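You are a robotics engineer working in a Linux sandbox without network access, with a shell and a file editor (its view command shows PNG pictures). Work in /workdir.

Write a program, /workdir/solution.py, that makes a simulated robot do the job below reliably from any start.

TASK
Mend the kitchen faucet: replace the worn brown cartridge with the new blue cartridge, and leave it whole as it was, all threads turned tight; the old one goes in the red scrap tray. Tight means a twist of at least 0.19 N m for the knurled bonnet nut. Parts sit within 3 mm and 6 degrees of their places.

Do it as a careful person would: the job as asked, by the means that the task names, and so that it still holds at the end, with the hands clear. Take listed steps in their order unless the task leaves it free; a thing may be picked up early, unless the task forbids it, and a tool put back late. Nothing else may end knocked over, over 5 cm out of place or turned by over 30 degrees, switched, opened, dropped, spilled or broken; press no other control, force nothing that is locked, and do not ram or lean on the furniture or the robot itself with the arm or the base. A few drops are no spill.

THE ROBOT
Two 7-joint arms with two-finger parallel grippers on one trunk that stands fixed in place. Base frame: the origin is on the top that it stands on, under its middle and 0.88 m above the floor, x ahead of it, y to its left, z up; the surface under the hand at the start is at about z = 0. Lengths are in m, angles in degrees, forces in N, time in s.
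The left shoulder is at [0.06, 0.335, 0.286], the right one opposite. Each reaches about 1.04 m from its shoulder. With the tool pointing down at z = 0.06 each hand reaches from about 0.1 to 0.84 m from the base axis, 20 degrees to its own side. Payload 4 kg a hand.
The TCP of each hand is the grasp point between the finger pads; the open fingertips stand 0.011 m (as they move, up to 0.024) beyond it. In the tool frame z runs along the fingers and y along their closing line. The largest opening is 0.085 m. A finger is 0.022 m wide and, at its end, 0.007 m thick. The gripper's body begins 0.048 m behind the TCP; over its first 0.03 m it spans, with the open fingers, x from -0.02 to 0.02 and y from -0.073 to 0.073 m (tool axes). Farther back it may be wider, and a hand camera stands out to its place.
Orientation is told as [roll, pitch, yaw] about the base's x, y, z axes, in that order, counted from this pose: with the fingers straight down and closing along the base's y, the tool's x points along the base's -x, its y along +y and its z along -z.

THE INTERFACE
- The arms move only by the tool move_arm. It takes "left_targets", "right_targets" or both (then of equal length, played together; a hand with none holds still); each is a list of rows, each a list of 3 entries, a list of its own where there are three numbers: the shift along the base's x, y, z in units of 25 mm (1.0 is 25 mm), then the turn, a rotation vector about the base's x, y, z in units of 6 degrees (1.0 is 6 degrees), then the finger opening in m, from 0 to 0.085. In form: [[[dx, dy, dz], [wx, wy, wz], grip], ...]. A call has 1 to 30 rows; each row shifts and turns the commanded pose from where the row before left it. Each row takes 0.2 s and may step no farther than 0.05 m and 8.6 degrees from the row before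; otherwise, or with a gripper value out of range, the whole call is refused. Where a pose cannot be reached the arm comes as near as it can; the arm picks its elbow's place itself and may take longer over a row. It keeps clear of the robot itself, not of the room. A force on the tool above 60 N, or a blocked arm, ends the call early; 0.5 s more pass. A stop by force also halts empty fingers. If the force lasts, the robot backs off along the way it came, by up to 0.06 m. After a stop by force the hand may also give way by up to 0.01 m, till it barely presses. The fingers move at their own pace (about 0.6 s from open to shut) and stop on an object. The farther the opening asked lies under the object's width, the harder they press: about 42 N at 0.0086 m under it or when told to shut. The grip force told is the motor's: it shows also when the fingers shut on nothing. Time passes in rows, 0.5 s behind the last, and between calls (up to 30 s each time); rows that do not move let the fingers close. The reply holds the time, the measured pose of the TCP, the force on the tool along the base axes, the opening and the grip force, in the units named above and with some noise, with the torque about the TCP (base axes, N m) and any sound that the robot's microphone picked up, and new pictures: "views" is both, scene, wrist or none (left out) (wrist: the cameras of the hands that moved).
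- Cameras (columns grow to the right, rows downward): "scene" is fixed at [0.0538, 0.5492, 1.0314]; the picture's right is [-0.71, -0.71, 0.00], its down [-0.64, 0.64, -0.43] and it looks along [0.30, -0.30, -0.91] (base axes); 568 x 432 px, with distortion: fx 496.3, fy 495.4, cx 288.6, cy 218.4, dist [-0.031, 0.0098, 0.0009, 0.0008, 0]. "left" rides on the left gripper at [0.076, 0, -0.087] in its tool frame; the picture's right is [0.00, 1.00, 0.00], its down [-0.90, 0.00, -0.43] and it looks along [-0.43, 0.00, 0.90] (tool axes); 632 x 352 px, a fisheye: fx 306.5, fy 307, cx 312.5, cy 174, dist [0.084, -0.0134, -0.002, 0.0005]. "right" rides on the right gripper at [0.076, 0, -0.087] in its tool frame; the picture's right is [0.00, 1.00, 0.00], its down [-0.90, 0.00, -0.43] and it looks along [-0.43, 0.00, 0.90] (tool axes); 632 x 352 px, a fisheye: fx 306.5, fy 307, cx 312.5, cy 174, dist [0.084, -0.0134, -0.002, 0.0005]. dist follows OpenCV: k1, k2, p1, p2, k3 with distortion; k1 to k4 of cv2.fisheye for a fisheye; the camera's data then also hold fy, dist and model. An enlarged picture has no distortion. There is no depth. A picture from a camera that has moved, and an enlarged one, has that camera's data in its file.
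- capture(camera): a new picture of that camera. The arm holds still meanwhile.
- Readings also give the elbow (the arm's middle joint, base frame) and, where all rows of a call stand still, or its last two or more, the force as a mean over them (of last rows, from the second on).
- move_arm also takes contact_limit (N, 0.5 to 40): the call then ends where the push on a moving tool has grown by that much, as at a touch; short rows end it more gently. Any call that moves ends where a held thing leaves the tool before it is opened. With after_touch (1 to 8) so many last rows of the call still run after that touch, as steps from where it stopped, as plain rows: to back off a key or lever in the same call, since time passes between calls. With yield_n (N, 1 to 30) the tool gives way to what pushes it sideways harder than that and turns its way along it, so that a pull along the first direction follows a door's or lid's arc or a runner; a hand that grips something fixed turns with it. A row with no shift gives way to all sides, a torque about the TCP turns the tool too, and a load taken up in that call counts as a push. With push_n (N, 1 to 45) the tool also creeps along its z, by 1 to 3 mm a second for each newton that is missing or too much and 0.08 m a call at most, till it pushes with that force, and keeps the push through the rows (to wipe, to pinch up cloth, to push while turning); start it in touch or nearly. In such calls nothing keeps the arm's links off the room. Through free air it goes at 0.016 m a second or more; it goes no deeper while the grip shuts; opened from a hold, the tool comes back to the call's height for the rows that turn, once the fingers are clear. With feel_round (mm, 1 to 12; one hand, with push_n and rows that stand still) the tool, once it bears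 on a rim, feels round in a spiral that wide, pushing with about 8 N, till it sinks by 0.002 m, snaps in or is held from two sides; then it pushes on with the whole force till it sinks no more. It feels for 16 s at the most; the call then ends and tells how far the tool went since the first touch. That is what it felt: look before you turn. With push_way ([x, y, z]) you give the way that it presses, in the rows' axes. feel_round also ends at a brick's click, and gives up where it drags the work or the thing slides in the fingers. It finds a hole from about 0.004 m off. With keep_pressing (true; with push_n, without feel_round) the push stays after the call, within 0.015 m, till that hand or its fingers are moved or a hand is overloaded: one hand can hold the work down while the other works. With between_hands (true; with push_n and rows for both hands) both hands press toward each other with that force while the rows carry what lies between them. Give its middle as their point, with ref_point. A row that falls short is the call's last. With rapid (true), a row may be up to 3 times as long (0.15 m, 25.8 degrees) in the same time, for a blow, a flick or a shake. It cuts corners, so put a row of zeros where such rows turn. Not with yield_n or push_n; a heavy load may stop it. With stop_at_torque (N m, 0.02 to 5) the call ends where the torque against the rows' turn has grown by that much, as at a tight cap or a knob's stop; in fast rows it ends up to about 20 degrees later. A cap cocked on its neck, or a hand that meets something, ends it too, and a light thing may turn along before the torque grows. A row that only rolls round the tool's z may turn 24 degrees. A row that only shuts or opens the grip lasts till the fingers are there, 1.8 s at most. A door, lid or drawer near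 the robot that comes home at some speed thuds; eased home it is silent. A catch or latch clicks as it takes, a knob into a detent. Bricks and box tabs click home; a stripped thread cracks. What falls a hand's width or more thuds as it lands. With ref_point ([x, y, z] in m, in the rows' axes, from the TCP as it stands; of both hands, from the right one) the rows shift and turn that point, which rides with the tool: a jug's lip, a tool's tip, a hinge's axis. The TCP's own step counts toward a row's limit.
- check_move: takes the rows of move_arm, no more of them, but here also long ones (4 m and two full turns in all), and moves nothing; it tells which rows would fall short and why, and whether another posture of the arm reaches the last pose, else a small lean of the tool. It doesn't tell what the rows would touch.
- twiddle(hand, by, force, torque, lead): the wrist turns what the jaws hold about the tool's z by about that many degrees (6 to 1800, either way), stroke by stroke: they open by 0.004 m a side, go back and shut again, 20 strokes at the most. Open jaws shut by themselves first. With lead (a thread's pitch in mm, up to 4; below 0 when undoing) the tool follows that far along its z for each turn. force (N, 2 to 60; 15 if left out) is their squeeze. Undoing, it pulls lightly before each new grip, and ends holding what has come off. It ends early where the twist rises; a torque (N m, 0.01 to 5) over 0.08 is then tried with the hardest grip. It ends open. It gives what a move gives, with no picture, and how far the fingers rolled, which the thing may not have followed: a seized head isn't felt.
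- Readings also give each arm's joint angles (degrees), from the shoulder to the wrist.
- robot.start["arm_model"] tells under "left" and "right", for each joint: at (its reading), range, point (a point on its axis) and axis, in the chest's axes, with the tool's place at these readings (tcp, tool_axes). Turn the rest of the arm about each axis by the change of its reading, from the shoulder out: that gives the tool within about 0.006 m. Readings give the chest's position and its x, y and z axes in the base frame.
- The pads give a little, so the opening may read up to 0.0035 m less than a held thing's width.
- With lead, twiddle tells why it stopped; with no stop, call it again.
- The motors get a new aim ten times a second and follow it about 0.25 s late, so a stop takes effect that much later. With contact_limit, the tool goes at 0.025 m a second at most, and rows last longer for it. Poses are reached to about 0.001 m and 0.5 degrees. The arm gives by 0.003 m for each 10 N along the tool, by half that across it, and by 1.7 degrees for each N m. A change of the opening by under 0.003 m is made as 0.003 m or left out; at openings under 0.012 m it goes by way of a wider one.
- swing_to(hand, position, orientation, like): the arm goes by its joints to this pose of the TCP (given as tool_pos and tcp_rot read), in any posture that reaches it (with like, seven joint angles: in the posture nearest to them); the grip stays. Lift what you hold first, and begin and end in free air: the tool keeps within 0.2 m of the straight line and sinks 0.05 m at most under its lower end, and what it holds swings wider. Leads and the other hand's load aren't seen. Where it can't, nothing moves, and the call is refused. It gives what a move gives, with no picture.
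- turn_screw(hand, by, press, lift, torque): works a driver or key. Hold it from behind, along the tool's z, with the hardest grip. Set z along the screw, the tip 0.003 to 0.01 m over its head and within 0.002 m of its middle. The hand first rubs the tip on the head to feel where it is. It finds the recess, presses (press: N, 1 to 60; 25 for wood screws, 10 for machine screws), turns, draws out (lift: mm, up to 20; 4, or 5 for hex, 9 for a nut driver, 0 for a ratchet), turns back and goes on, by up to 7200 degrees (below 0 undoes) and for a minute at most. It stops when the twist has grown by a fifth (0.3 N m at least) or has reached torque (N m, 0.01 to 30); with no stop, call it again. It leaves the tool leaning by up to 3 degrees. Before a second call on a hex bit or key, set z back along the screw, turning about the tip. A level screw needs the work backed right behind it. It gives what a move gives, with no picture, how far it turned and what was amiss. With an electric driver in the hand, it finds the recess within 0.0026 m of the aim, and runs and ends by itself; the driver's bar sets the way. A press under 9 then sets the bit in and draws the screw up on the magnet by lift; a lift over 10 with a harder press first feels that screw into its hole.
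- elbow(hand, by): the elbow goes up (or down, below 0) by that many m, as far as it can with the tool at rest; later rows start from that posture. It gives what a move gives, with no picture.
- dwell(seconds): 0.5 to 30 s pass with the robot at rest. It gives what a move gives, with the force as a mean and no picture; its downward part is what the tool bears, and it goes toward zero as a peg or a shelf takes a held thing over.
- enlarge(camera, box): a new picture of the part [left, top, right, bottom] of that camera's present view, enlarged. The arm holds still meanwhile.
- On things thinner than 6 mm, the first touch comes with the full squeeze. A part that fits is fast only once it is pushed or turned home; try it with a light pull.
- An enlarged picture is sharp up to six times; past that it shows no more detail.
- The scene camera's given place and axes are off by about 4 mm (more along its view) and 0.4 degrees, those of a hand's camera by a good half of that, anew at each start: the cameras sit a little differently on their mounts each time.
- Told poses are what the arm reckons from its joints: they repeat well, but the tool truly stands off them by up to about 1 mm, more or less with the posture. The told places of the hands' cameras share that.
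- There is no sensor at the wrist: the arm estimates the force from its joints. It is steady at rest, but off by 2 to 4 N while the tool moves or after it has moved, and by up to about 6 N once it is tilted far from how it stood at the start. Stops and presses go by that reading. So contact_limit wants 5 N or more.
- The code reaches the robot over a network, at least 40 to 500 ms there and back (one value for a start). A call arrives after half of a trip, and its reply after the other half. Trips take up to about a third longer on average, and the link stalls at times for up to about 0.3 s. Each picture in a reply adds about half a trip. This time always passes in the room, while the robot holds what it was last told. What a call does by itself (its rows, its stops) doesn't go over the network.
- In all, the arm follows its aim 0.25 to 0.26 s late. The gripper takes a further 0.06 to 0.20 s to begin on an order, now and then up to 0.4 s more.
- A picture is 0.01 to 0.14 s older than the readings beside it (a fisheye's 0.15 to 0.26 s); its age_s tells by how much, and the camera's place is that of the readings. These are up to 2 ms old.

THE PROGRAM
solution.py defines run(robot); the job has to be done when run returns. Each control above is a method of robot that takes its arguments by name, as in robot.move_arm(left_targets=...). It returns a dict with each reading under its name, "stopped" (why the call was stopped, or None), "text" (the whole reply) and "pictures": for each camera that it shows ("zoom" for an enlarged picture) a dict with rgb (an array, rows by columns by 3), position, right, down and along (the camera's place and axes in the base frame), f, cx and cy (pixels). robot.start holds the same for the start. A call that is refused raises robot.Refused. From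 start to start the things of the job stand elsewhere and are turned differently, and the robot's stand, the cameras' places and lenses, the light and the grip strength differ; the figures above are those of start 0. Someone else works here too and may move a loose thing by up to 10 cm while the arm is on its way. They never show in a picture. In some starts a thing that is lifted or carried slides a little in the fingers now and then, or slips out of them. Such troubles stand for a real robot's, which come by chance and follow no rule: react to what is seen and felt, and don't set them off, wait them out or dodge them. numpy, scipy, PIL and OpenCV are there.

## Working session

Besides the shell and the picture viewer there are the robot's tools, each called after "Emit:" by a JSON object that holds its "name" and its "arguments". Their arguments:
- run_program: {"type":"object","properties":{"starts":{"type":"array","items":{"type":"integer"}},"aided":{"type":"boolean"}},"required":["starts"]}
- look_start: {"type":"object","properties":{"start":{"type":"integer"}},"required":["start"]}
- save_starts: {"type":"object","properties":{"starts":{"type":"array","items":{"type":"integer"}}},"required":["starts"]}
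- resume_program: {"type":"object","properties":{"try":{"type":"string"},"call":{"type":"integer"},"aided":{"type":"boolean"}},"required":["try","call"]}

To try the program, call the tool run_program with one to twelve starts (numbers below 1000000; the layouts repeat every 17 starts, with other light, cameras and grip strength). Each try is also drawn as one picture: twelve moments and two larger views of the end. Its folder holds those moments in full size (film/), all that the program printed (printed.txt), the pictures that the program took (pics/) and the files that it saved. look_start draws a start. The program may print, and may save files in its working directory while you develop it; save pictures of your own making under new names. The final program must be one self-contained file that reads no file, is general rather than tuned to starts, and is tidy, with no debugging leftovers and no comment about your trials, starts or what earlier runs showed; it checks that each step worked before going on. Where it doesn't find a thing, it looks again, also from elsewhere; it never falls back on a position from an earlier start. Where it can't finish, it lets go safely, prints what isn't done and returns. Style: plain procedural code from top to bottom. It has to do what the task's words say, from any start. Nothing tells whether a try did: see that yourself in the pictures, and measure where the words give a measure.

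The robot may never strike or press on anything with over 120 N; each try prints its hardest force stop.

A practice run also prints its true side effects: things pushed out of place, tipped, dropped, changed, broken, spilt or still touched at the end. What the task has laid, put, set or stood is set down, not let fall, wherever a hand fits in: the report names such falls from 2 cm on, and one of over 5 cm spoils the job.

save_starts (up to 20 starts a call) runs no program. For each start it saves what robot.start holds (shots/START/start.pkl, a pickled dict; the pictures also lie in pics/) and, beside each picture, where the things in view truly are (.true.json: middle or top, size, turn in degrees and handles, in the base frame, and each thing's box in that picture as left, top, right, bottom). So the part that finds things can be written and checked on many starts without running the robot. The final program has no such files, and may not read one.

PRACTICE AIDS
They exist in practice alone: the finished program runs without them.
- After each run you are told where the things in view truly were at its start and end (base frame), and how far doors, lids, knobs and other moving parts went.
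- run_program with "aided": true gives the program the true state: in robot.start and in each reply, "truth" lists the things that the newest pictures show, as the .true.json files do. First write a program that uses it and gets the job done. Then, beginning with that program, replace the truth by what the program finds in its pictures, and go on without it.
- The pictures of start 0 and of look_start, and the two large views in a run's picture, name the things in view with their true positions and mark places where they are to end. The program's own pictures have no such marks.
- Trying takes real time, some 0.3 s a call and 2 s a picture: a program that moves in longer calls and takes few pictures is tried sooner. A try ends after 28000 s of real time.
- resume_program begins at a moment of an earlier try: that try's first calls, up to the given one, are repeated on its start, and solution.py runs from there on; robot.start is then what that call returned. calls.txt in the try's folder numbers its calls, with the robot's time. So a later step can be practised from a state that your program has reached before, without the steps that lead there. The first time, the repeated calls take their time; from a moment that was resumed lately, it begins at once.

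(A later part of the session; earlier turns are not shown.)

```bash
cd /workdir && cmp solution.py dev/final_b.py && echo same && wc -l solution.py && grep -n "looks_blue" solution.py && ls runs | tail -15 && python -m pyflakes solution.py; grep -n -i -E "truth|open\(|pickle|debug|trial|start [0-9]" solution.py | head
```

```text
same
1653 solution.py
880:def looks_blue(name, T, views):
980:        mark *= looks_blue(name, T, views) == (name == 'new')
029_start241
030_start311
031_start311
032_start312
032_start313
032_start314
032_start315
032_start316
032_start317
032_start318
032_start319
032_start320
032_start321
032_start322
032_start328
python3.13: No module named pyflakes
```

```bash
cd /workdir && ls runs/032_start315; for d in runs/032_start*; do echo "== $d"; cat $d/printed.txt | tail -8; done
```

```text
calls.txt
film
film.png
pics
printed.txt
solution.py
== runs/032_start312
The faucet is mended.
== runs/032_start313
The faucet is mended.
== runs/032_start314
Trying anew: the dome cover slipped out of the fingers.
The faucet is mended.
== runs/032_start315
Trying anew: the lever slipped out of the fingers.
The faucet is mended.
== runs/032_start316
The faucet is mended.
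== runs/032_start317
Trying anew: there is no free way for the hand.
The faucet is mended.
== runs/032_start318
The faucet is mended.
== runs/032_start319
Trying anew: the dome cover slipped out of the fingers.
The faucet is mended.
== runs/032_start320
The faucet is mended.
== runs/032_start321
The faucet is mended.
== runs/032_start322
The faucet is mended.
== runs/032_start328
The faucet is mended.
```

View /workdir/runs/032_start315/film.png

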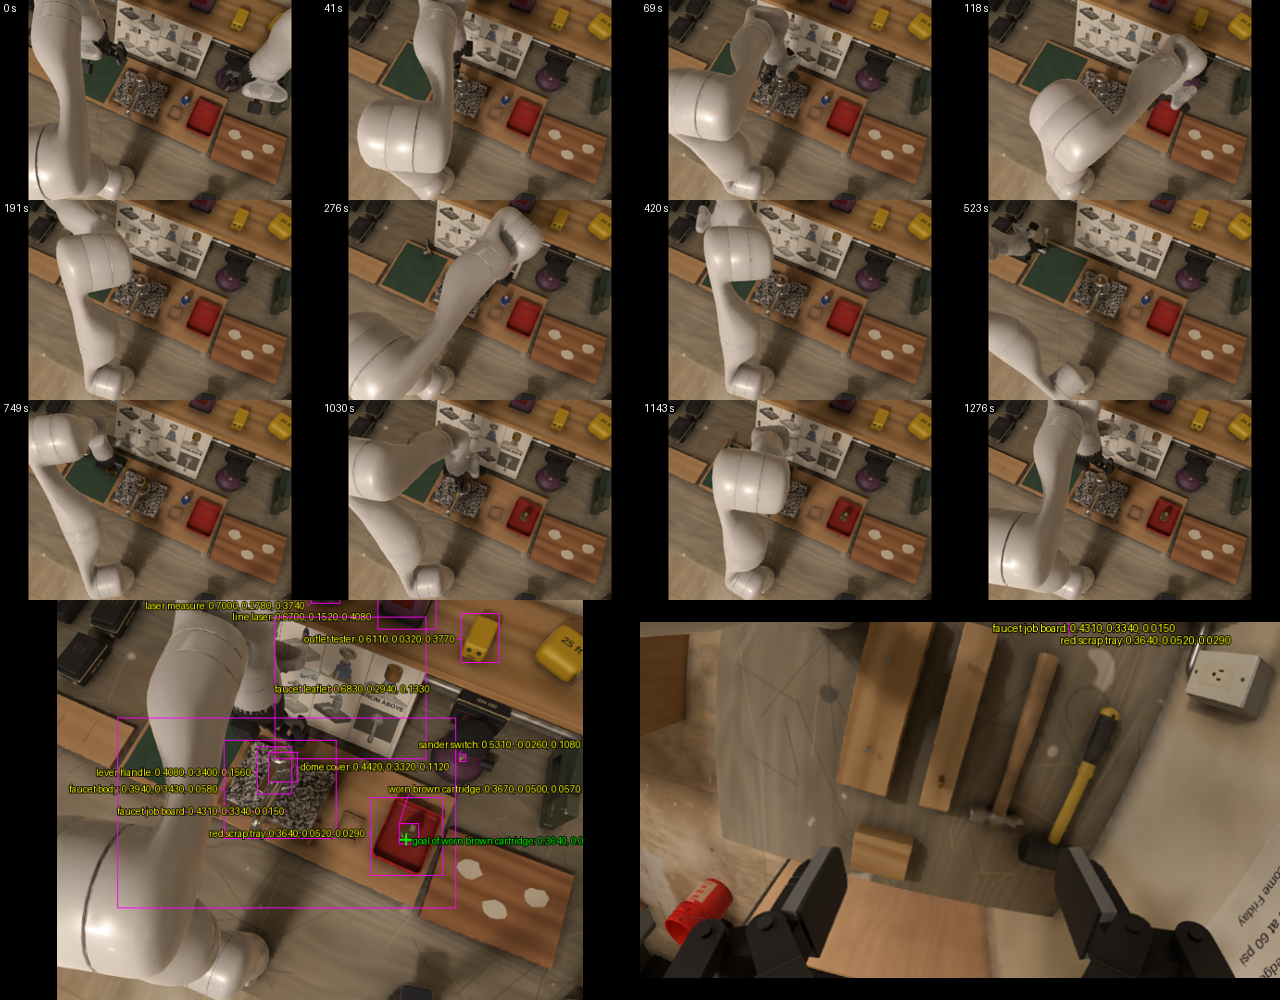

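```bash
cd /workdir && sed -n 1,420p solution.py
```

```text
"""Replace the cartridge of a kitchen faucet.

The faucet is taken apart from the top, its parts are laid on the green mat, the worn cartridge is
set into the tray, and all is put together again round the new one. Parts are found by fitting
their outlines to the pictures of the hand's camera. One that has been moved or has slipped is
looked for, stood upright again and taken anew.

Lengths are in mm, angles in degrees, poses are 4 x 4 matrices in the robot's base frame. The bench
frame has its origin on the faucet's axis, x toward the wall and y toward the mat.
"""
from contextlib import suppress
from functools import lru_cache
from itertools import islice, product
from types import SimpleNamespace

import cv2
import numpy as np
from scipy.spatial.transform import Rotation

S = SimpleNamespace()
UP = np.array([0., 0., 1.])


class Mishap(Exception):
    """A step went wrong and may be tried anew."""


class Stuck(Exception):
    """The job cannot go on."""


# ---------------------------------------------------------------- poses and solids

def pose(at=(0, 0, 0), yaw=0, pitch=0, roll=0):
    T = np.eye(4)
    T[:3, :3] = Rotation.from_euler('xyz', [roll, pitch, yaw], degrees=True).as_matrix()
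    T[:3, 3] = at
    return T


def nudge(step):
    """The pose made of a shift and a rotation vector."""
    T = pose(step[:3])
    T[:3, :3] = Rotation.from_rotvec(step[3:], degrees=True).as_matrix()
    return T


def shifted(T, by):
    T = T.copy()
    T[:3, 3] += by
    return T


def inverse(T):
    return np.linalg.inv(T)


def apply(T, points):
    return np.asarray(points) @ T[:3, :3].T + T[:3, 3]


def norm(v):
    return np.sqrt(np.einsum('...i,...i', v, v))


def unit(v):
    return v / (norm(v)[..., None] + 1e-9)


def wrap(angle):
    return (angle + 180) % 360 - 180


def heading(v):
    return np.degrees(np.arctan2(v[1], v[0]))


def tilt(T):
    return angle_between(T[:3, 2], UP)


def angle_between(a, b):
    return np.degrees(np.arccos(np.clip(unit(a) @ unit(b), -1, 1)))


def turn_between(A, B):
    return np.degrees(Rotation.from_matrix(A[:3, :3].T @ B[:3, :3]).magnitude())


def swing(a, b):
    """The least turn that takes direction a to b, as a rotation vector."""
    return unit(np.cross(a, b) + [1e-6, 0, 0]) * angle_between(a, b)


def turned(by):
    return nudge([0, 0, 0, *by])


def lattice(xs, ys, zs=0):
    return np.stack(np.meshgrid(xs, ys, zs, indexing='ij'), -1).astype(float)


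def cylinder(radius, low, high, at=(0, 0), top=0., bottom=0., hollow=False):
    """An upright cylinder; top and bottom are the radii that its rims are rounded by."""
    T = pose((*at, (low + high) / 2))
    return SimpleNamespace(T=T, back=inverse(T), half=np.array([radius, radius, (high - low) / 2]),
                           round=True, top=top, bottom=bottom, hollow=hollow)


def box(xs, ys, zs, pitch=0, fillet=0., hollow=False):
    T = pose(np.mean([xs, ys, zs], axis=1), pitch=pitch)
    return SimpleNamespace(T=T, back=inverse(T), half=np.ptp([xs, ys, zs], axis=1) / 2,
                           round=False, top=fillet, bottom=fillet, hollow=hollow)


def distance(bodies, points):
    """Signed distance from points to the nearest of some (shape, pose) pairs."""
    nearest = np.full(points.shape[:-1], np.inf)
    for shape, T in bodies:
        gap, back = np.inf, inverse(T)
        for solid in shape:
            x, y, z = apply(solid.back @ back, points.reshape(-1, 3)).T
            fillet = np.where(z > 0, solid.top, solid.bottom)
            sides = [np.hypot(x, y), abs(z)] if solid.round else [abs(x), abs(y), abs(z)]
            over = np.array(sides) - solid.half[-len(sides):, None] + fillet
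            d = norm(np.maximum(over, 0).T) + np.minimum(over.max(0), 0) - fillet
            gap = np.maximum(gap, -d) if solid.hollow else np.minimum(gap, d)
        nearest = np.minimum(nearest, gap.reshape(nearest.shape))
    return nearest


def skin(shape):
    """Points spread over the outside of a shape."""
    points = []
    for solid in shape:
        if not solid.hollow:
            step = max(4, solid.half.min() / 2.5)
            grid = lattice(*[np.linspace(-1, 1, int(2 * h / step) + 2) for h in solid.half]).reshape(-1, 3)
            grid = grid[abs(grid).max(1) == 1]
            if solid.round:
                grid[:, :2] = unit(grid[:, :2]) * abs(grid[:, :2]).max(1, keepdims=True)
            points.append(apply(solid.T, grid * solid.half))
    return np.concatenate(points)


def wires(shape, step):
    """The curves that edges in a picture come from, as rows of point, tangent and rounding radius."""
    rows = []
    for solid in shape:
        curves = []
        if solid.round:
            radius, _, half = solid.half
            angle = np.linspace(0, 2 * np.pi, int(2 * np.pi * radius / step) + 4, endpoint=False)
            out = np.stack([np.cos(angle), np.sin(angle), 0 * angle], 1)
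            for side, fillet in ((1, solid.top), (-1, solid.bottom)):
                rim = out * (radius - fillet) + [0, 0, side * (half - fillet)]
                curves.append((rim, np.cross([0, 0, 1], out), fillet))
            heights = np.arange(solid.bottom - half + step / 2, half - solid.top, step)
            if not solid.hollow:
                curves.append((np.outer(heights, [0, 0, 1]), [0, 0, 1], radius))
        else:
            core = solid.half - solid.top
            for i, along in enumerate(np.eye(3)):
                line = np.outer(np.arange(step / 2 - core[i], core[i], step), along)
                for corner in ((0, 1, 1), (0, 1, -1), (0, -1, 1), (0, -1, -1)):
                    curves.append((line + np.roll(corner, i) * core, along, solid.top))
        for points, tangent, fillet in curves:
            tangents = np.broadcast_to(tangent, points.shape) @ solid.T[:3, :3].T
            for radius in {fillet, -fillet}:
                rows.append(np.c_[apply(solid.T, points), tangents, np.full(len(points), radius)])
    return np.concatenate(rows)


# ---------------------------------------------------------------- what the things look like

def part(title, shape, seat, aside, bands, rests, flats=(), keyed=False):
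    """A loose part, in a frame at the middle of its underside.

    `seat` is the height of that frame on the faucet, `aside` its place on the board. It can be gripped
    across `bands` (width, height), of which the first is the one to fit it by, and by `flats` (width,
    a frame whose y is the closing line). `rests` are those of its directions that may point up when
    it is not upright. A `keyed` part fits one way round only.
    """
    points = skin(shape)
    points = points[distance([(shape, np.eye(4))], points) < 2]
    return SimpleNamespace(title=title, shape=shape, skin=points, middle=UP * points[:, 2].mean(), seat=seat,
                           aside=aside, bands=bands, rests=np.array(rests), flats=flats, keyed=keyed,
                           wires={step: wires(shape, step) for step in (1.5, 4)})


CARTRIDGE = [cylinder(17.5, 0, 11.4), cylinder(17.5, 11.4, 38.6), cylinder(16.7, 30, 39.5), cylinder(12, 39.5, 54),
             cylinder(10.5, 50, 55.5), box((-5.1, 5.1), (-5.1, 5.1), (55.5, 74)),
             box((-3.8, 3.8), (-3.8, 3.8), (70, 76)), box((-20.8, -17.3), (-3.1, 3.1), (10.2, 35.4))]
LEVER = [cylinder(19, 0, 25.4, top=3.6), box((-85.2, -16), (-7.5, 7.5), (22, 29.2), pitch=8.2, fillet=1.6),
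         cylinder(2.9, 28.3, 28.4, at=(4, 5)), cylinder(2.9, 28.3, 28.4, at=(4, -5)),
         box((-5.2, 5.2), (-5.2, 5.2), (0, 17), hollow=True)]
DOME = [cylinder(28, 0, 49.3, top=8.5), cylinder(25.8, 0, 45.8, top=6, hollow=True),
        cylinder(13.4, 45.8, 49.3, hollow=True)]
NUT = [cylinder(25, 0, 41.2), cylinder(24.3, 30, 42), cylinder(22.2, 0, 37.6, hollow=True),
       cylinder(13.4, 37.6, 42, hollow=True)]
RING = [cylinder(18.3, 0, 8), cylinder(13.4, 0, 8, hollow=True)]
LEVER_ARM = pose((-42, 0, 24.4), pitch=8.2)
LYING, HEAD_DOWN = (-1, 0, 0), (0, 0, -1)
PARTS = {
    'lever': part('lever', LEVER, 137.2, (55, 315), [(38, 12), (38, 7), (38, 3)],
                  [(0.14, 1, 0), (0.14, -1, 0), (-0.1, 0, -1), (0.4, 0, 1)],
                  [(7.2, LEVER_ARM @ pose(roll=90)), (15, LEVER_ARM)], keyed=True),
    'dome': part('dome cover', DOME, 87, (55, 240), [(56, 24), (56, 32), (56, 16)], [LYING, HEAD_DOWN],
                 [(49.3, pose((18, 0, 24.65), roll=90))]),
    'nut': part('bonnet nut', NUT, 90, (25, 165), [(50, 21), (50, 30), (50, 12)], [LYING, HEAD_DOWN],
                [(42, pose((16, 0, 21), roll=90))]),
    'ring': part('pressure ring', RING, 119, (-50, 165), [(36.6, 9.5), (36.6, 4)], [LYING]),
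    **{name: part(title, CARTRIDGE, 79, (55, -165), [(24, 50), (35, 28), (35, 18)],
                  [LYING, (-1, 0, -0.33)], [(76, pose(UP * 38, roll=90))], keyed=True)
       for name, title in (('old', 'worn cartridge'), ('new', 'new cartridge'))},
    'hub': part("lever's hub", LEVER[:1], None, None, [], []),
}
STACK = ('lever', 'dome', 'nut', 'ring')
PITCH = 1.5

# What stands still, in the bench frame.
MAT = box((-130, 110), (130, 350), (0, 17))
FLOORS = [box((-500, 700), (-1200, 1200), (-200, 0)),               # bench top
          box((-140, 120), (-360, 360), (-50, 15)), MAT,            # job board
          box((-122, 62), (-112, 112), (0, 29)),                    # cleats
          box((-110, 50), (-100, 100), (0, 45)),                    # stone slab
          box((-143, -33), (377, 637), (-50, 16)),                  # panels beyond the board's ends
          box((-145, 63), (-655, -370), (-50, 19))]
FAUCET = [cylinder(33, 45, 50), cylinder(28, 45, 87), cylinder(21.5, 87, 101),
          box((-138, -22), (-11, 11), (58, 84), pitch=10), cylinder(11, 62, 85, at=(-127, 0))]
AROUND = [box((-67, -13), (-199, -145), (15, 23)),                  # jig
          box((-62, -18), (-194, -150), (15, 60), hollow=True),
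          box((240, 260), (-190, 240), (-40, 300), pitch=36),       # leaflet
          box((140, 500), (-700, -270), (0, 145)),                  # tools behind the board
          box((5, 500), (540, 800), (0, 60))]                       # batteries
BOARD_SPACE = [box((-140, 120), (-360, 360), (0, 86))]              # where a loose part may turn up
SHELF = [box((158, 900), (-1200, 1200), (328, 1200))]               # with all the space above it
TRAY = [box((-70, 70), (-55, 55), (0, 43)), box((-64, 64), (-49, 49), (19, 90), hollow=True)]
TRAY_FLOOR, TRAY_PLACE = 19, (-10, -290)
SPOTS = lattice(np.arange(-95, 76, 15), [-180, -165, -150, *np.arange(165, 316, 15)]).reshape(-1, 3)

# The robot, in the base frame.
SHOULDERS = {'left': np.array([60, 335, 286]), 'right': np.array([60, -335, 286])}
ROBOT = [cylinder(50, 0, 340, at=at[:2]) for at in SHOULDERS.values()]
BEHIND = [box((-400, -60), (-1500, 1500), (0, 1200))]
SENSE = {'left': -1, 'right': 1}
UPPER_ARM, FOREARM, WRIST = 420.8, 314.4, 309.5


def reach(width):
    """How far the fingers' ends stand beyond the TCP."""
    return np.sqrt(57.15 ** 2 - (width / 2 - 5.1) ** 2) - 32.2


@lru_cache(None)
def gripper(width):
    """The shape of the fingers at an opening, and points on the whole hand and wrist."""
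    half, end = width / 2, -reach(width)
    shape = [box((-20, 20), (-half - 31, half + 31), (46, 80))]
    for side in (1, -1):
        shape += [box((-11, 11), (side * half, side * (half + 7.5)), (end, end + 40)),
                  box((-12, 12), (side * (half + 7.5), side * (half + 17)), (end + 15, end + 40)),
                  box((-20, 20), (side * max(half - 8, 0), side * (half + 31)), (end + 40, 46))]
    behind = [cylinder(42, 70, 145), cylinder(50, 145, 365), box((60, 100), (-21, 21), (77, 117), pitch=25.5),
              box((30, 84), (-48, 48), (142, 175))]
    return SimpleNamespace(shape=shape, skin=skin(shape + behind))


def floor_under(points):
    """The height of the surface under some points."""
    local, height = apply(inverse(S.bench), points), 0
    for solid in FLOORS:
        over = (abs(local - solid.T[:3, 3]) < solid.half)[..., :2].all(-1)
        height = np.maximum(height, over * (solid.T[2, 3] + solid.half[2]))
    return np.where(in_tray(points), TRAY_FLOOR, height)


def in_tray(points):
    return (abs(apply(inverse(S.tray), points)) < TRAY[1].half)[..., :2].all(-1)


def other_parts(name=None):
    return [(PARTS[other].shape, T) for other, T in S.where.items() if other != name and T is not None]


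def loose_parts(but):
    """Names and poses of the parts that are known to lie off the faucet."""
    return [(name, T) for name, T in S.where.items() if name != but and T is not None and off_axis(T[:3, 3]) > 30]


def things(but=None):
    """What may hide a part or stand in the hand's way on the board."""
    return [(FAUCET, S.bench), (TRAY, S.tray), *other_parts(but)]


def room(but=None):
    return [(FLOORS + AROUND, S.bench), (ROBOT, np.eye(4)), *things(but)]


def walls():
    """What the hand cannot pass over."""
    return [(SHELF, S.bench), (BEHIND, np.eye(4))]


def seat(name):
    return S.bench @ pose(UP * PARTS[name].seat)


def centre(name, T):
    return apply(T, PARTS[name].middle)


def off_axis(point):
    return norm(point[:2] - S.bench[:2, 3])


def below(name, point):
    """About where a part comes down when it falls from a point."""
    if off_axis(point) < 25:
        return centre(name, seat(name))
    return np.r_[point[:2], floor_under(point) + 15]


def lowest(name, T):
    return apply(T, PARTS[name].skin)[:, 2].min()


# ---------------------------------------------------------------- outlines in pictures

FAINT = 0.015


def make_view(picture, mount=np.eye(4), hidden=()):
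    """A picture with its camera's pose and its colour gradients; `hidden` are bodies that block it."""
    eye = np.eye(4)
    eye[:3] = np.transpose([picture['right'], picture['down'], picture['along'],
                            np.multiply(picture['position'], 1000)])
    shades = cv2.GaussianBlur(np.log(picture['rgb'].astype(np.float32) + 20), (0, 0), 1.0)
    slopes = [cv2.Sobel(shades, -1, i, 1 - i, scale=1 / 8) for i in (1, 0)]
    return SimpleNamespace(picture=picture, shades=shades, slopes=slopes, eye=eye @ mount, hidden=hidden)


def project(view, points):
    picture = view.picture
    seen = (np.asarray(points) - view.eye[:3, 3]) @ view.eye[:3, :3]
    aside = norm(seen[..., :2]) + 1e-9
    angle = np.arctan2(aside, seen[..., 2])
    if picture.get('model') == 'fisheye':
        radius = angle * np.polyval([*picture['dist'][::-1], 1], np.minimum(angle, 1.4) ** 2)
    else:
        radius = np.tan(np.minimum(angle, 1.4))
        if picture.get('model') == 'radial':
            radius = radius * np.polyval([*picture['dist'][1::-1], 1], np.minimum(radius, 1) ** 2)
    focal = np.array([picture['f'], picture.get('fy', picture['f'])])
    return seen[..., :2] * (radius / aside)[..., None] * focal + [picture['cx'], picture['cy']]


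def scale(view, point):
    """Pixels to the mm at a point."""
    return view.picture['f'] / norm(point - view.eye[:3, 3])


def within(view, pixels, margin=0):
    return ((pixels >= margin) & (pixels < np.subtract(view.picture['rgb'].shape[1::-1], 1 + margin))).all(-1)


def sample(image, pixels):
    """An image's values at a table of places."""
    return cv2.remap(image, pixels.astype(np.float32), None, cv2.INTER_LINEAR)


def outline(name, T, view, step=1.5, others=()):
    """Points of a part that show as edges in a view, with their pixels and the edges' normals."""
    rows = PARTS[name].wires[step]
    points, tangents = apply(T, rows[:, :3]), rows[:, 3:6] @ T[:3, :3].T
    aside = np.cross(tangents, view.eye[:3, 3] - points)
    sine = np.minimum(abs(rows[:, 6:]) / norm(aside)[:, None], 1)
    points = points + unit(aside) * rows[:, 6:] * np.sqrt(1 - sine ** 2)
    points = points + np.cross(unit(aside), tangents) * abs(rows[:, 6:]) * sine
    bodies = [(PARTS[name].shape, T)]
    keep = (abs(distance(bodies, points)) < 0.25) & within(view, project(view, points), 3)
    points, tangents = points[keep], tangents[keep]
    rays = unit(view.eye[:3, 3] - points)
    for lengths in (np.arange(1, 6, 1.5), np.arange(7, 70, 2.5)):
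        keep = distance(bodies, points[:, None] + rays[:, None] * lengths[:, None]).min(1) > -0.15
        points, tangents, rays = points[keep], tangents[keep], rays[keep]
    blockers = [*others, *view.hidden]
    if blockers:
        span = norm(view.eye[:3, 3] - points)[:, None, None] - 40
        steps = np.linspace(0.2, 1, 24)[:, None] ** 2
        keep = distance(blockers, points[:, None] + rays[:, None] * span * steps).min(1) > 0
        points, tangents = points[keep], tangents[keep]
    cells = np.round(project(view, points) / (0.8 * step * scale(view, T[:3, 3])))
    keep = np.unique(cells, axis=0, return_index=True)[1]
    points, tangents = points[keep], tangents[keep]
    pixels = project(view, points)
    return points, pixels, unit(project(view, points + 0.1 * tangents) - pixels) @ [[0, 1], [-1, 0]]


def edges_near(view, pixels, normals, span):
    """Edges that cross each normal within `span` pixels: their offsets and their strengths, 0 to 1."""
    offsets = np.arange(-np.ceil(span) - 1, np.ceil(span) + 2)
    places = pixels[:, None] + normals[:, None] * offsets[:, None]
    gx, gy = (sample(slope, places) for slope in view.slopes)
    nx, ny = normals.T[:, :, None, None]
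    across, along = norm(gx * nx + gy * ny), norm(gy * nx - gx * ny)
    before, here, after = across[:, :-2], across[:, 1:-1], across[:, 2:]
    peak = (here > before) & (here >= after)
    clear = np.maximum(here - 1.5 * along[:, 1:-1], 0)
    fraction = 0.5 * (after - before) / np.maximum(2 * here - before - after, 1e-6)
    return offsets[1:-1] + fraction * peak, peak * clear ** 2 / (clear ** 2 + FAINT ** 2)


def refine(name, T, views, spread, others=(), axes=np.eye(4), camera_spread=()):
    """Move a part's pose till its outline lies on the pictures' edges.

    `spread` tells how far the pose may be off along and about the `axes`. With `camera_spread`,
    the way that the camera sits on the hand is fitted too, and put right.
    """
    spread = np.r_[spread, camera_spread] + 1e-6
```

```bash
cd /workdir && sed -n 420,860p solution.py
```

```text
    spread = np.r_[spread, camera_spread] + 1e-6
    basis = [nudge(0.01 * axis) for axis in np.eye(6)]
    total = np.zeros(len(spread))
    for span in (3, 1.5, 0.8, 0.5):
        frame = shifted(axes, centre(name, T) - axes[:3, 3])
        slopes, offsets, strengths = [], [], []
        for view in views:
            points, pixels, normals = outline(name, T, view, others=others)
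            if len(points):
                size = scale(view, T[:3, 3])
                moves = [frame @ step @ inverse(frame) for step in basis]
                moves += [view.eye @ inverse(step) @ inverse(view.eye) for step in basis]
                moved = np.array([project(view, apply(move, points)) for move in moves[:len(spread)]])
                slopes.append(((moved - pixels) * normals).sum(-1).T / (0.01 * size))
                offset, strength = edges_near(view, pixels, normals, 2 * span * size)
                offsets.append(offset / size)
                strengths.append(strength)
        if not slopes:
            break
        step = np.zeros(len(spread))
        for width in np.linspace(0.8, 0.4, 5) * span:
            matrix, pull = np.diag(spread ** -2), -total * spread ** -2
            for slope, offset, strength in zip(slopes, offsets, strengths):
                weight = strength * np.exp(-0.5 * ((offset - (slope @ step)[:, None]) / width) ** 2)
                weight /= (weight.sum(1, keepdims=True) + 0.3) * (2 * span) ** 2
                matrix = matrix + (slope.T * weight.sum(1)) @ slope
                pull = pull + slope.T @ (weight * offset).sum(1)
            step = np.linalg.solve(matrix, pull)
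        total += step
        T = frame @ nudge(step[:6]) @ inverse(frame) @ T
        if len(camera_spread):
            S.mount = S.mount @ nudge(step[6:])
            for view in views:
                view.eye = view.eye @ nudge(step[6:])
    return T


def support(name, T, views, others=()):
    """How well the pictures bear out the visible outline of a part, 0 to 1."""
    total, count = 0, 20
    for view in views:
        points, pixels, normals = outline(name, T, view, others=others)
        if len(points):
            width = max(0.5 * scale(view, T[:3, 3]), 0.8)
            offset, strength = edges_near(view, pixels, normals, 2 * width)
            total += (strength * np.exp(-0.5 * (offset / width) ** 2)).max(1).sum()
            count += len(points)
    return total / count


def matches(name, guesses, shifts, views, others):
    """Roughly how well a part matches the pictures: a row for each guessed pose, a column for each shift of it."""
    fields = []
    for view in views:
        gx, gy = view.slopes
        xx, yy, xy = (gx * gx).sum(-1), (gy * gy).sum(-1), (gx * gy).sum(-1)
        directions = np.dstack([xx - yy, 2 * xy]) / (xx + yy + FAINT ** 2)[..., None]
        fields.append(cv2.GaussianBlur(directions, (0, 0), 1.8 * scale(view, guesses[0][:3, 3])))
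    table = []
    for T in guesses:
        total, count = np.zeros(len(shifts)), 30
        for view, field in zip(views, fields):
            points, _, normals = outline(name, T, view, 4, others)
            if len(points):
                nx, ny = normals.T
                found = sample(field, project(view, points + shifts[:, None]))
                total += (found * np.transpose([nx * nx - ny * ny, 2 * nx * ny])).sum((1, 2))
                count += len(points)
        table.append(total / count)
    return np.array(table)


def slide(name, guesses, shifts, views, others=()):
    """Each guessed pose, moved by that one of the shifts with which it matches best; the best first."""
    table = matches(name, guesses, shifts, views, others)
    return [shifted(guesses[i], shifts[table[i].argmax()]) for i in np.argsort(-table.max(1))]


# ---------------------------------------------------------------- colours in pictures

def tint(view, colour):
    """Where a picture is red, green or blue, 0 to 1."""
    red, green, blue = np.moveaxis(view.shades, -1, 0)
    lead = {'red': red - green - 0.55, 'green': np.minimum(green - red, green - blue - 0.03), 'blue': blue - red - 0.1}
    return np.clip(lead[colour] / 0.1, 0, 1)


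def spread_over(points, views, images):
    """What each view's image holds at a table of points."""
    return np.array([sample(image, project(view, points)) for view, image in zip(views, images)])


def patch(views, colour, frame, grid, half):
    """At each point of a 4 mm grid: how well a rectangle of that colour, with no more of it round, fits there."""
    plan = spread_over(apply(frame, grid), views, [tint(view, colour) for view in views]).max(0)
    sizes = [tuple(int(h / 4 + rim) * 2 + 1 for h in half[1::-1]) for rim in (0, 8)]
    inner, outer = (cv2.boxFilter(plan, -1, size, normalize=False) for size in sizes)
    return (2 * inner - outer) / np.prod(sizes[0])


def best_place(frames, grid, score):
    """The best score over a grid in each of some frames, and the pose at which it is reached."""
    best = -np.inf, None
    for frame in frames:
        scores = score(frame)
        if scores.max() > best[0]:
            best = scores.max(), frame @ pose(grid.reshape(-1, 3)[scores.argmax()])
    return best


def spot_bench(views):
    """How well the green mat and the red tray show, 0 to 1, and the bench frame that they give."""
    grid = lattice(np.arange(-100, 900, 4), np.arange(-1000, 1000, 4))[:, :, 0]

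    def score(frame):
        return (0.7 * patch(views, 'green', frame, grid + [*MAT.T[:2, 3], 17], MAT.half)
                + 0.3 * patch(views, 'red', frame, grid + [*TRAY_PLACE, 33], TRAY[0].half))

    rough = best_place([pose(yaw=yaw) for yaw in range(-40, 41, 5)], grid, score)[1]
    return best_place([pose(yaw=heading(rough[:, 0]) + yaw) for yaw in range(-4, 5)], grid, score)


def spot_tray(views):
    """How well the tray shows, 0 to 1, and its frame; in doubt, it is where it was."""
    grid = lattice(np.arange(-260, 260, 4), np.arange(-260, 260, 4))[:, :, 0]

    def score(frame):
        unmoved = (norm(grid) < 5) * (turn_between(frame, S.tray) < 1)
        return patch(views, 'red', frame, grid + UP * 40, TRAY[0].half) + 0.08 * unmoved

    return best_place([S.tray @ pose(yaw=yaw) for yaw in range(-90, 90, 5)], grid, score)


# ---------------------------------------------------------------- the arm

MARGIN = 12
SHORTEST_SPAN, MOST_ROLL = 252, 160
OVERHEAD = pose((-20, 0, 300))


def read(what):
    return S.reading[f'{S.hand}_{what}']


def opening():
    return 1000 * read('width')


def hand_pose():
    """The hand's frame: at the TCP, x toward the camera, y along the closing line, z up the arm."""
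    roll, pitch, yaw = read('tcp_rot')
    return pose(np.multiply(read('tool_pos'), 1000), yaw, pitch, roll) @ pose(yaw=180)


def held_pose():
    return hand_pose() @ S.held.inside


def split(T):
    """An orientation as a yaw and the lean that follows it."""
    lean = swing(UP, T[:3, 2])
    return heading((turned(-lean) @ T)[:, 0]), lean


def posture(T):
    """How the arm stands with its elbow up and the hand at T.

    `span` is from the shoulder to the wrist, `droop` that part of the wrist's bend which goes downward.
    """
    out = apply(T, UP * WRIST) - SHOULDERS[S.hand]
    span, way = norm(out), unit(out)
    along = (UPPER_ARM ** 2 - FOREARM ** 2 + span ** 2) / (2 * span)
    elbow = way * along + unit(UP - way * way[2]) * np.sqrt(max(UPPER_ARM ** 2 - along ** 2, 0))
    forearm, ahead = unit(out - elbow), unit(out * [1, 1, 0])
    steadied = forearm + ahead * max(0.35 - forearm @ ahead, 0)
    droop = heading([-forearm[2], forearm @ ahead]) + heading([T[2, 2], T[:3, 2] @ ahead])
    return SimpleNamespace(span=span, elbow=SHOULDERS[S.hand] + elbow, bearing=heading(out), droop=droop,
                           lean=heading([elbow[2], elbow @ ahead]), bend=angle_between(forearm, -T[:3, 2]),
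                           roll=-heading(steadied @ T[:3, :3]))


def reachable(T):
    """Whether the arm can bring the hand to T without its wrist going under the shelf."""
    arm, raised = posture(T), shifted(T, UP * (20 + 2 * tilt(T)))
    return (SHORTEST_SPAN < arm.span < 700 and arm.droop > 0 and arm.bend < 108
            and abs(arm.roll) < MOST_ROLL - 15 * (tilt(T) < 35) and clearance(raised, 85, walls()) > 8)


def strain(T):
    """By how many degrees the wrist comes near its limits."""
    arm = posture(T)
    return max(abs(arm.roll) - 120, 0) + max(10 - arm.droop, 0)


def clearance(T, width, bodies, load=None):
    """How near the hand at T, with what it carries, comes to some bodies."""
    points = gripper(round(width)).skin
    if load is not None:
        points = np.r_[points, apply(load.inside, PARTS[load.name].skin)]
    return distance(bodies, apply(T, points)).min()


def play(steps, still=2, **options):
    """Move by steps of shift and turn, then stand still. Tells whether one of the options ended it."""
    rows = [[(np.array(step[:3]) / 25).tolist(), (np.array(step[3:]) / 6).tolist(), S.grip / 1000]
            for step in [*steps, *np.zeros((still, 6))]]
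    for first in range(0, len(rows), 30):
        S.reading = S.robot.move_arm(**{f'{S.hand}_targets': rows[first:first + 30]}, **options)
        S.snapped |= 'snap' in str(S.reading.get('heard'))
        if S.held and opening() < S.held.width - 6:
            name = S.held.name
            S.hints[name], S.held = below(name, centre(name, held_pose())), None
            raise Mishap(f'the {PARTS[name].title} slipped out of the fingers')
        if S.reading['stopped'] and not options:
            S.bumps += 1
            raise (Mishap if S.bumps < 4 else Stuck)(S.reading['stopped'])
        if S.reading['stopped']:
            return True
    return False


def steps_through(poses, stride):
    steps, last = [], hand_pose()
    for T in poses:
        shift = T[:3, 3] - last[:3, 3]
        turn = Rotation.from_matrix(T[:3, :3] @ last[:3, :3].T).as_rotvec(degrees=True)
        count = int(max(norm(shift) / stride, norm(turn) / 8.2)) + 1
        steps += [np.r_[shift, turn] / count] * count
        last = T
    return steps


def off_by(T):
    """How far the hand is from a pose, a degree counting as a mm."""
    return max(norm(T[:3, 3] - hand_pose()[:3, 3]), turn_between(T, hand_pose()))


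def go(T, stride=25, **options):
    return play(steps_through([T], stride), **options)


def settle(T, tolerance=0.35):
    for _ in range(2):
        if off_by(T) > tolerance:
            go(T)
    if off_by(T) > 4:
        raise Mishap('the hand cannot get to where it should')


def fingers(width):
    S.grip = float(np.clip(width, 0, 85))
    play([], still=1)


def straight_line(start, goal):
    """Poses from start to goal, turning the way round that the wrist's roll allows."""
    (yaw, lean), (last_yaw, last_lean) = split(start), split(goal)
    arm, last_arm = posture(start), posture(goal)
    about = last_arm.roll - arm.roll + wrap(last_arm.bearing - arm.bearing)
    first = np.r_[start[:3, 3], lean, yaw]
    change = np.r_[goal[:3, 3] - start[:3, 3], last_lean - lean, about + wrap(last_yaw - yaw - about)]
    count = int(max(norm(change[:3]) / 24, norm(change[3:]) / 8)) + 2
    return [nudge(key[:6]) @ pose(yaw=key[6]) for key in np.linspace(first, first + change, count)]


def route(goals, bodies):
    """A way through some poses that passes over some bodies, or None. It keeps farther off after each bump."""
    line, margin = [hand_pose()], MARGIN + 20 * S.bumps
    for goal in goals:
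        line += straight_line(line[-1], goal)[1:]
    lifts = np.zeros(len(line))
    for i, T in enumerate(line):
        while True:
            raised = shifted(T, UP * lifts[i])
            arm = posture(raised)
            lacking = max(margin - clearance(raised, opening(), bodies, S.held), SHORTEST_SPAN - arm.span, -arm.droop)
            if lacking <= 0:
                break
            lifts[i] += lacking + 3
            if lifts[i] > 330:
                return None
    levels = np.array([T[2, 3] for T in line])
    heights = levels + lifts
    for i in np.flatnonzero(lifts):
        heights[max(i - 1, 0):i + 2] = np.maximum(heights[max(i - 1, 0):i + 2], levels[i] + lifts[i])
    heights = np.minimum(np.maximum.accumulate(heights), np.maximum.accumulate(heights[::-1])[::-1])
    way = [shifted(T, UP * rise) for T, rise in zip(line, heights - levels)]
    rolls = np.unwrap([posture(T).roll for T in way], period=360)
    way = [T @ pose(yaw=np.clip(roll, -MOST_ROLL, MOST_ROLL) - roll) for T, roll in zip(way, rolls)]
    free = all(clearance(T, opening(), bodies, S.held) > 3 and clearance(T, opening(), walls()) > 0 for T in way)
    return [way[0], *way, way[-1], goals[-1]] if free else None


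def raise_elbow():
    if 1000 * read('elbow')[2] < posture(hand_pose()).elbow[2] - 20:
        S.reading = S.robot.elbow(hand=S.hand, by=0.3)


def follow_route(goal):
    """Go to a pose by a free way: low with a part in the hand, else high enough for any that has been moved.

    The elbow sinks when the hand leans over, so it is raised now and then.
    """
    drawn_back = [shifted(T, -60 * S.bench[:3, 0]) for T in (hand_pose(), goal)]
    overhead = S.bench @ OVERHEAD
    detours = [], drawn_back, [overhead], [drawn_back[0], overhead, drawn_back[1]]
    for high, detour in product([False] if S.held else [True, False], detours):
        way = route([*detour, goal], room() + [(BOARD_SPACE, S.bench)] * high)
        if way:
            break
    else:
        raise Mishap('there is no free way for the hand')
    leg = []
    for T in way:
        if leg and angle_between(T[:3, 2], hand_pose()[:3, 2]) > 24:
            play(steps_through(leg, 30))
            raise_elbow()
            leg = []
        leg.append(T)
    play(steps_through(leg, 30))


def unwind():
    """Take the twist out of the arm, above the mat, with the upper arm upright and the wrist almost straight."""
    out = pose(SHOULDERS[S.hand], heading(S.bench[:, 0]) + 55) @ pose((378, 0, -65), pitch=-30)
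    follow_route(out @ pose(yaw=np.copysign(70, posture(hand_pose()).roll)))
    arm, sense = posture(hand_pose()), SENSE[S.hand]
    like = [sense * arm.bearing, arm.lean, 0, read('joint angles')[3], 0, arm.bend, sense * arm.roll]
    try:
        S.reading = S.robot.swing_to(hand=S.hand, position=read('tool_pos'), orientation=read('tcp_rot'),
                                     like=np.array(like).tolist())
    except S.robot.Refused as refusal:
        print(f'The arm keeps its posture: {refusal}')


def travel(goal, tolerance=2):
    joints = read('joint angles')
    if abs(joints[2]) > 75 or joints[5] < 0:
        unwind()
    follow_route(goal)
    raise_elbow()
    settle(goal, tolerance)


def free_for_travel(T, width, bodies, load=None):
    return reachable(T) and clearance(T, width, bodies, load) > MARGIN


def park(hand, yaw):
    """Move a hand out to its own side, for a bench that is turned by `yaw`."""
    S.hand, S.grip = hand, 85
    here, shoulder = hand_pose(), SHOULDERS[hand]
    place = apply(pose(shoulder, yaw), (220, 120 * np.sign(shoulder[1]), 135))
    turn = heading(place - shoulder) - heading(here[:3, 3] - shoulder)
    go(shifted(pose(yaw=turn) @ shifted(here, -here[:3, 3]), place), 35)


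# ---------------------------------------------------------------- looking for things

LIKELY, SURE = 0.45, 0.55
RESTING = (2, 2, 1, 0.5, 0.5, 3)
ON_AXIS = (0.5, 0.5, 4, 1.5, 1.5, 3)
ANYHOW = (5, 5, 5, 12, 12, 12)


def look(point=None, radius=55):
    """A picture by the hand's camera: all of it, or enlarged round a point."""
    if point is None:
        picture = S.robot.capture(camera=S.hand)['pictures'][S.hand]
    else:
        camera = SimpleNamespace(picture=S.lens, eye=hand_pose() @ S.camera)
        size = np.subtract(S.lens['rgb'].shape[1::-1], 1)
        half = int(np.clip(radius * scale(camera, point), 53, size[1] / 2))
        middle = np.clip(project(camera, point), half, size - half).astype(int)
        frame = np.r_[middle - half, middle + half].tolist()
        picture = S.robot.enlarge(camera=S.hand, box=frame)['pictures']['zoom']
    return make_view(picture, S.mount, [(gripper(round(opening())).shape, hand_pose())])


def aim(point, yaw, pitch, height):
    """The hand's pose, at a height, from which its camera looks straight at a point."""
    T = pose(yaw=heading(S.bench[:, 0]) + yaw, pitch=pitch)
    eye = T @ S.camera
    back = (height + eye[2, 3] - point[2]) / eye[2, 2]
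    return shifted(T, point + back * eye[:3, 2] - eye[:3, 3])


def sights_of(point):
    """Free poses from which the camera sees a point, the plainest first, each with its line of sight."""
    bodies, sights = room(), []
    for height, pitch, yaw in product((max(point[2] + 130, 220), 300), (0, -15, -30), (0, -60, 60, -115, 115)):
        for back in (0, 40, 80, 120):
            T = shifted(aim(point, yaw, pitch, height), -back * S.bench[:3, 0])
            sight = (T @ S.camera)[:3, 3] - point
            ray = point + np.outer(np.linspace(0.15, 1, 30), sight)
            if free_for_travel(T, 85, bodies) and distance([(AROUND, S.bench)], ray).min() > 0:
                sights.append((T, sight))
                break
    if len(sights) < 3:
        raise Mishap('the camera cannot get round the place')
    return sights


def look_round(point):
    """Enlarged pictures of a point from three sides."""
    sights = sights_of(point)
    chosen = sights[:1]
    while len(chosen) < 3:
        chosen.append(max(sights, key=lambda one: min(angle_between(one[1], other[1]) for other in chosen)))
    views = []
    for T, _ in sorted(chosen, key=lambda one: posture(one[0]).roll):
        travel(T)
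        views.append(look(point, 95))
    return views


def survey():
    """Wide pictures of the whole board, always from the same poses."""
    fingers(85)
    views = []
    for y, yaw in ((-250, 0), (0, 0), (250, 0), (150, -90), (-120, 90)):
        travel(S.bench @ pose((-30, y, 310), yaw, -10), 0.5)
        views.append(look())
    return views


def blot(view, bodies, image):
    """Clear an image where some bodies are."""
    for shape, T in bodies:
        hull = cv2.convexHull(project(view, apply(T, skin(shape))).astype(np.int32))
        cv2.fillConvexPoly(image, hull, 0)
        cv2.polylines(image, [hull], True, 0, 5)
    return image


def changes(view, before):
    """Where a picture differs from an earlier one from the same pose, 0 to 1."""
    now = view.shades - np.median(view.shades - before.shades, axis=(0, 1)).astype(np.float32)
    near = np.ones((3, 3), np.uint8)
    beyond = np.maximum(now - cv2.dilate(before.shades, near), cv2.erode(before.shades, near) - now)
    return np.clip((beyond.max(-1) - 0.08) / 0.3, 0, 1)
```

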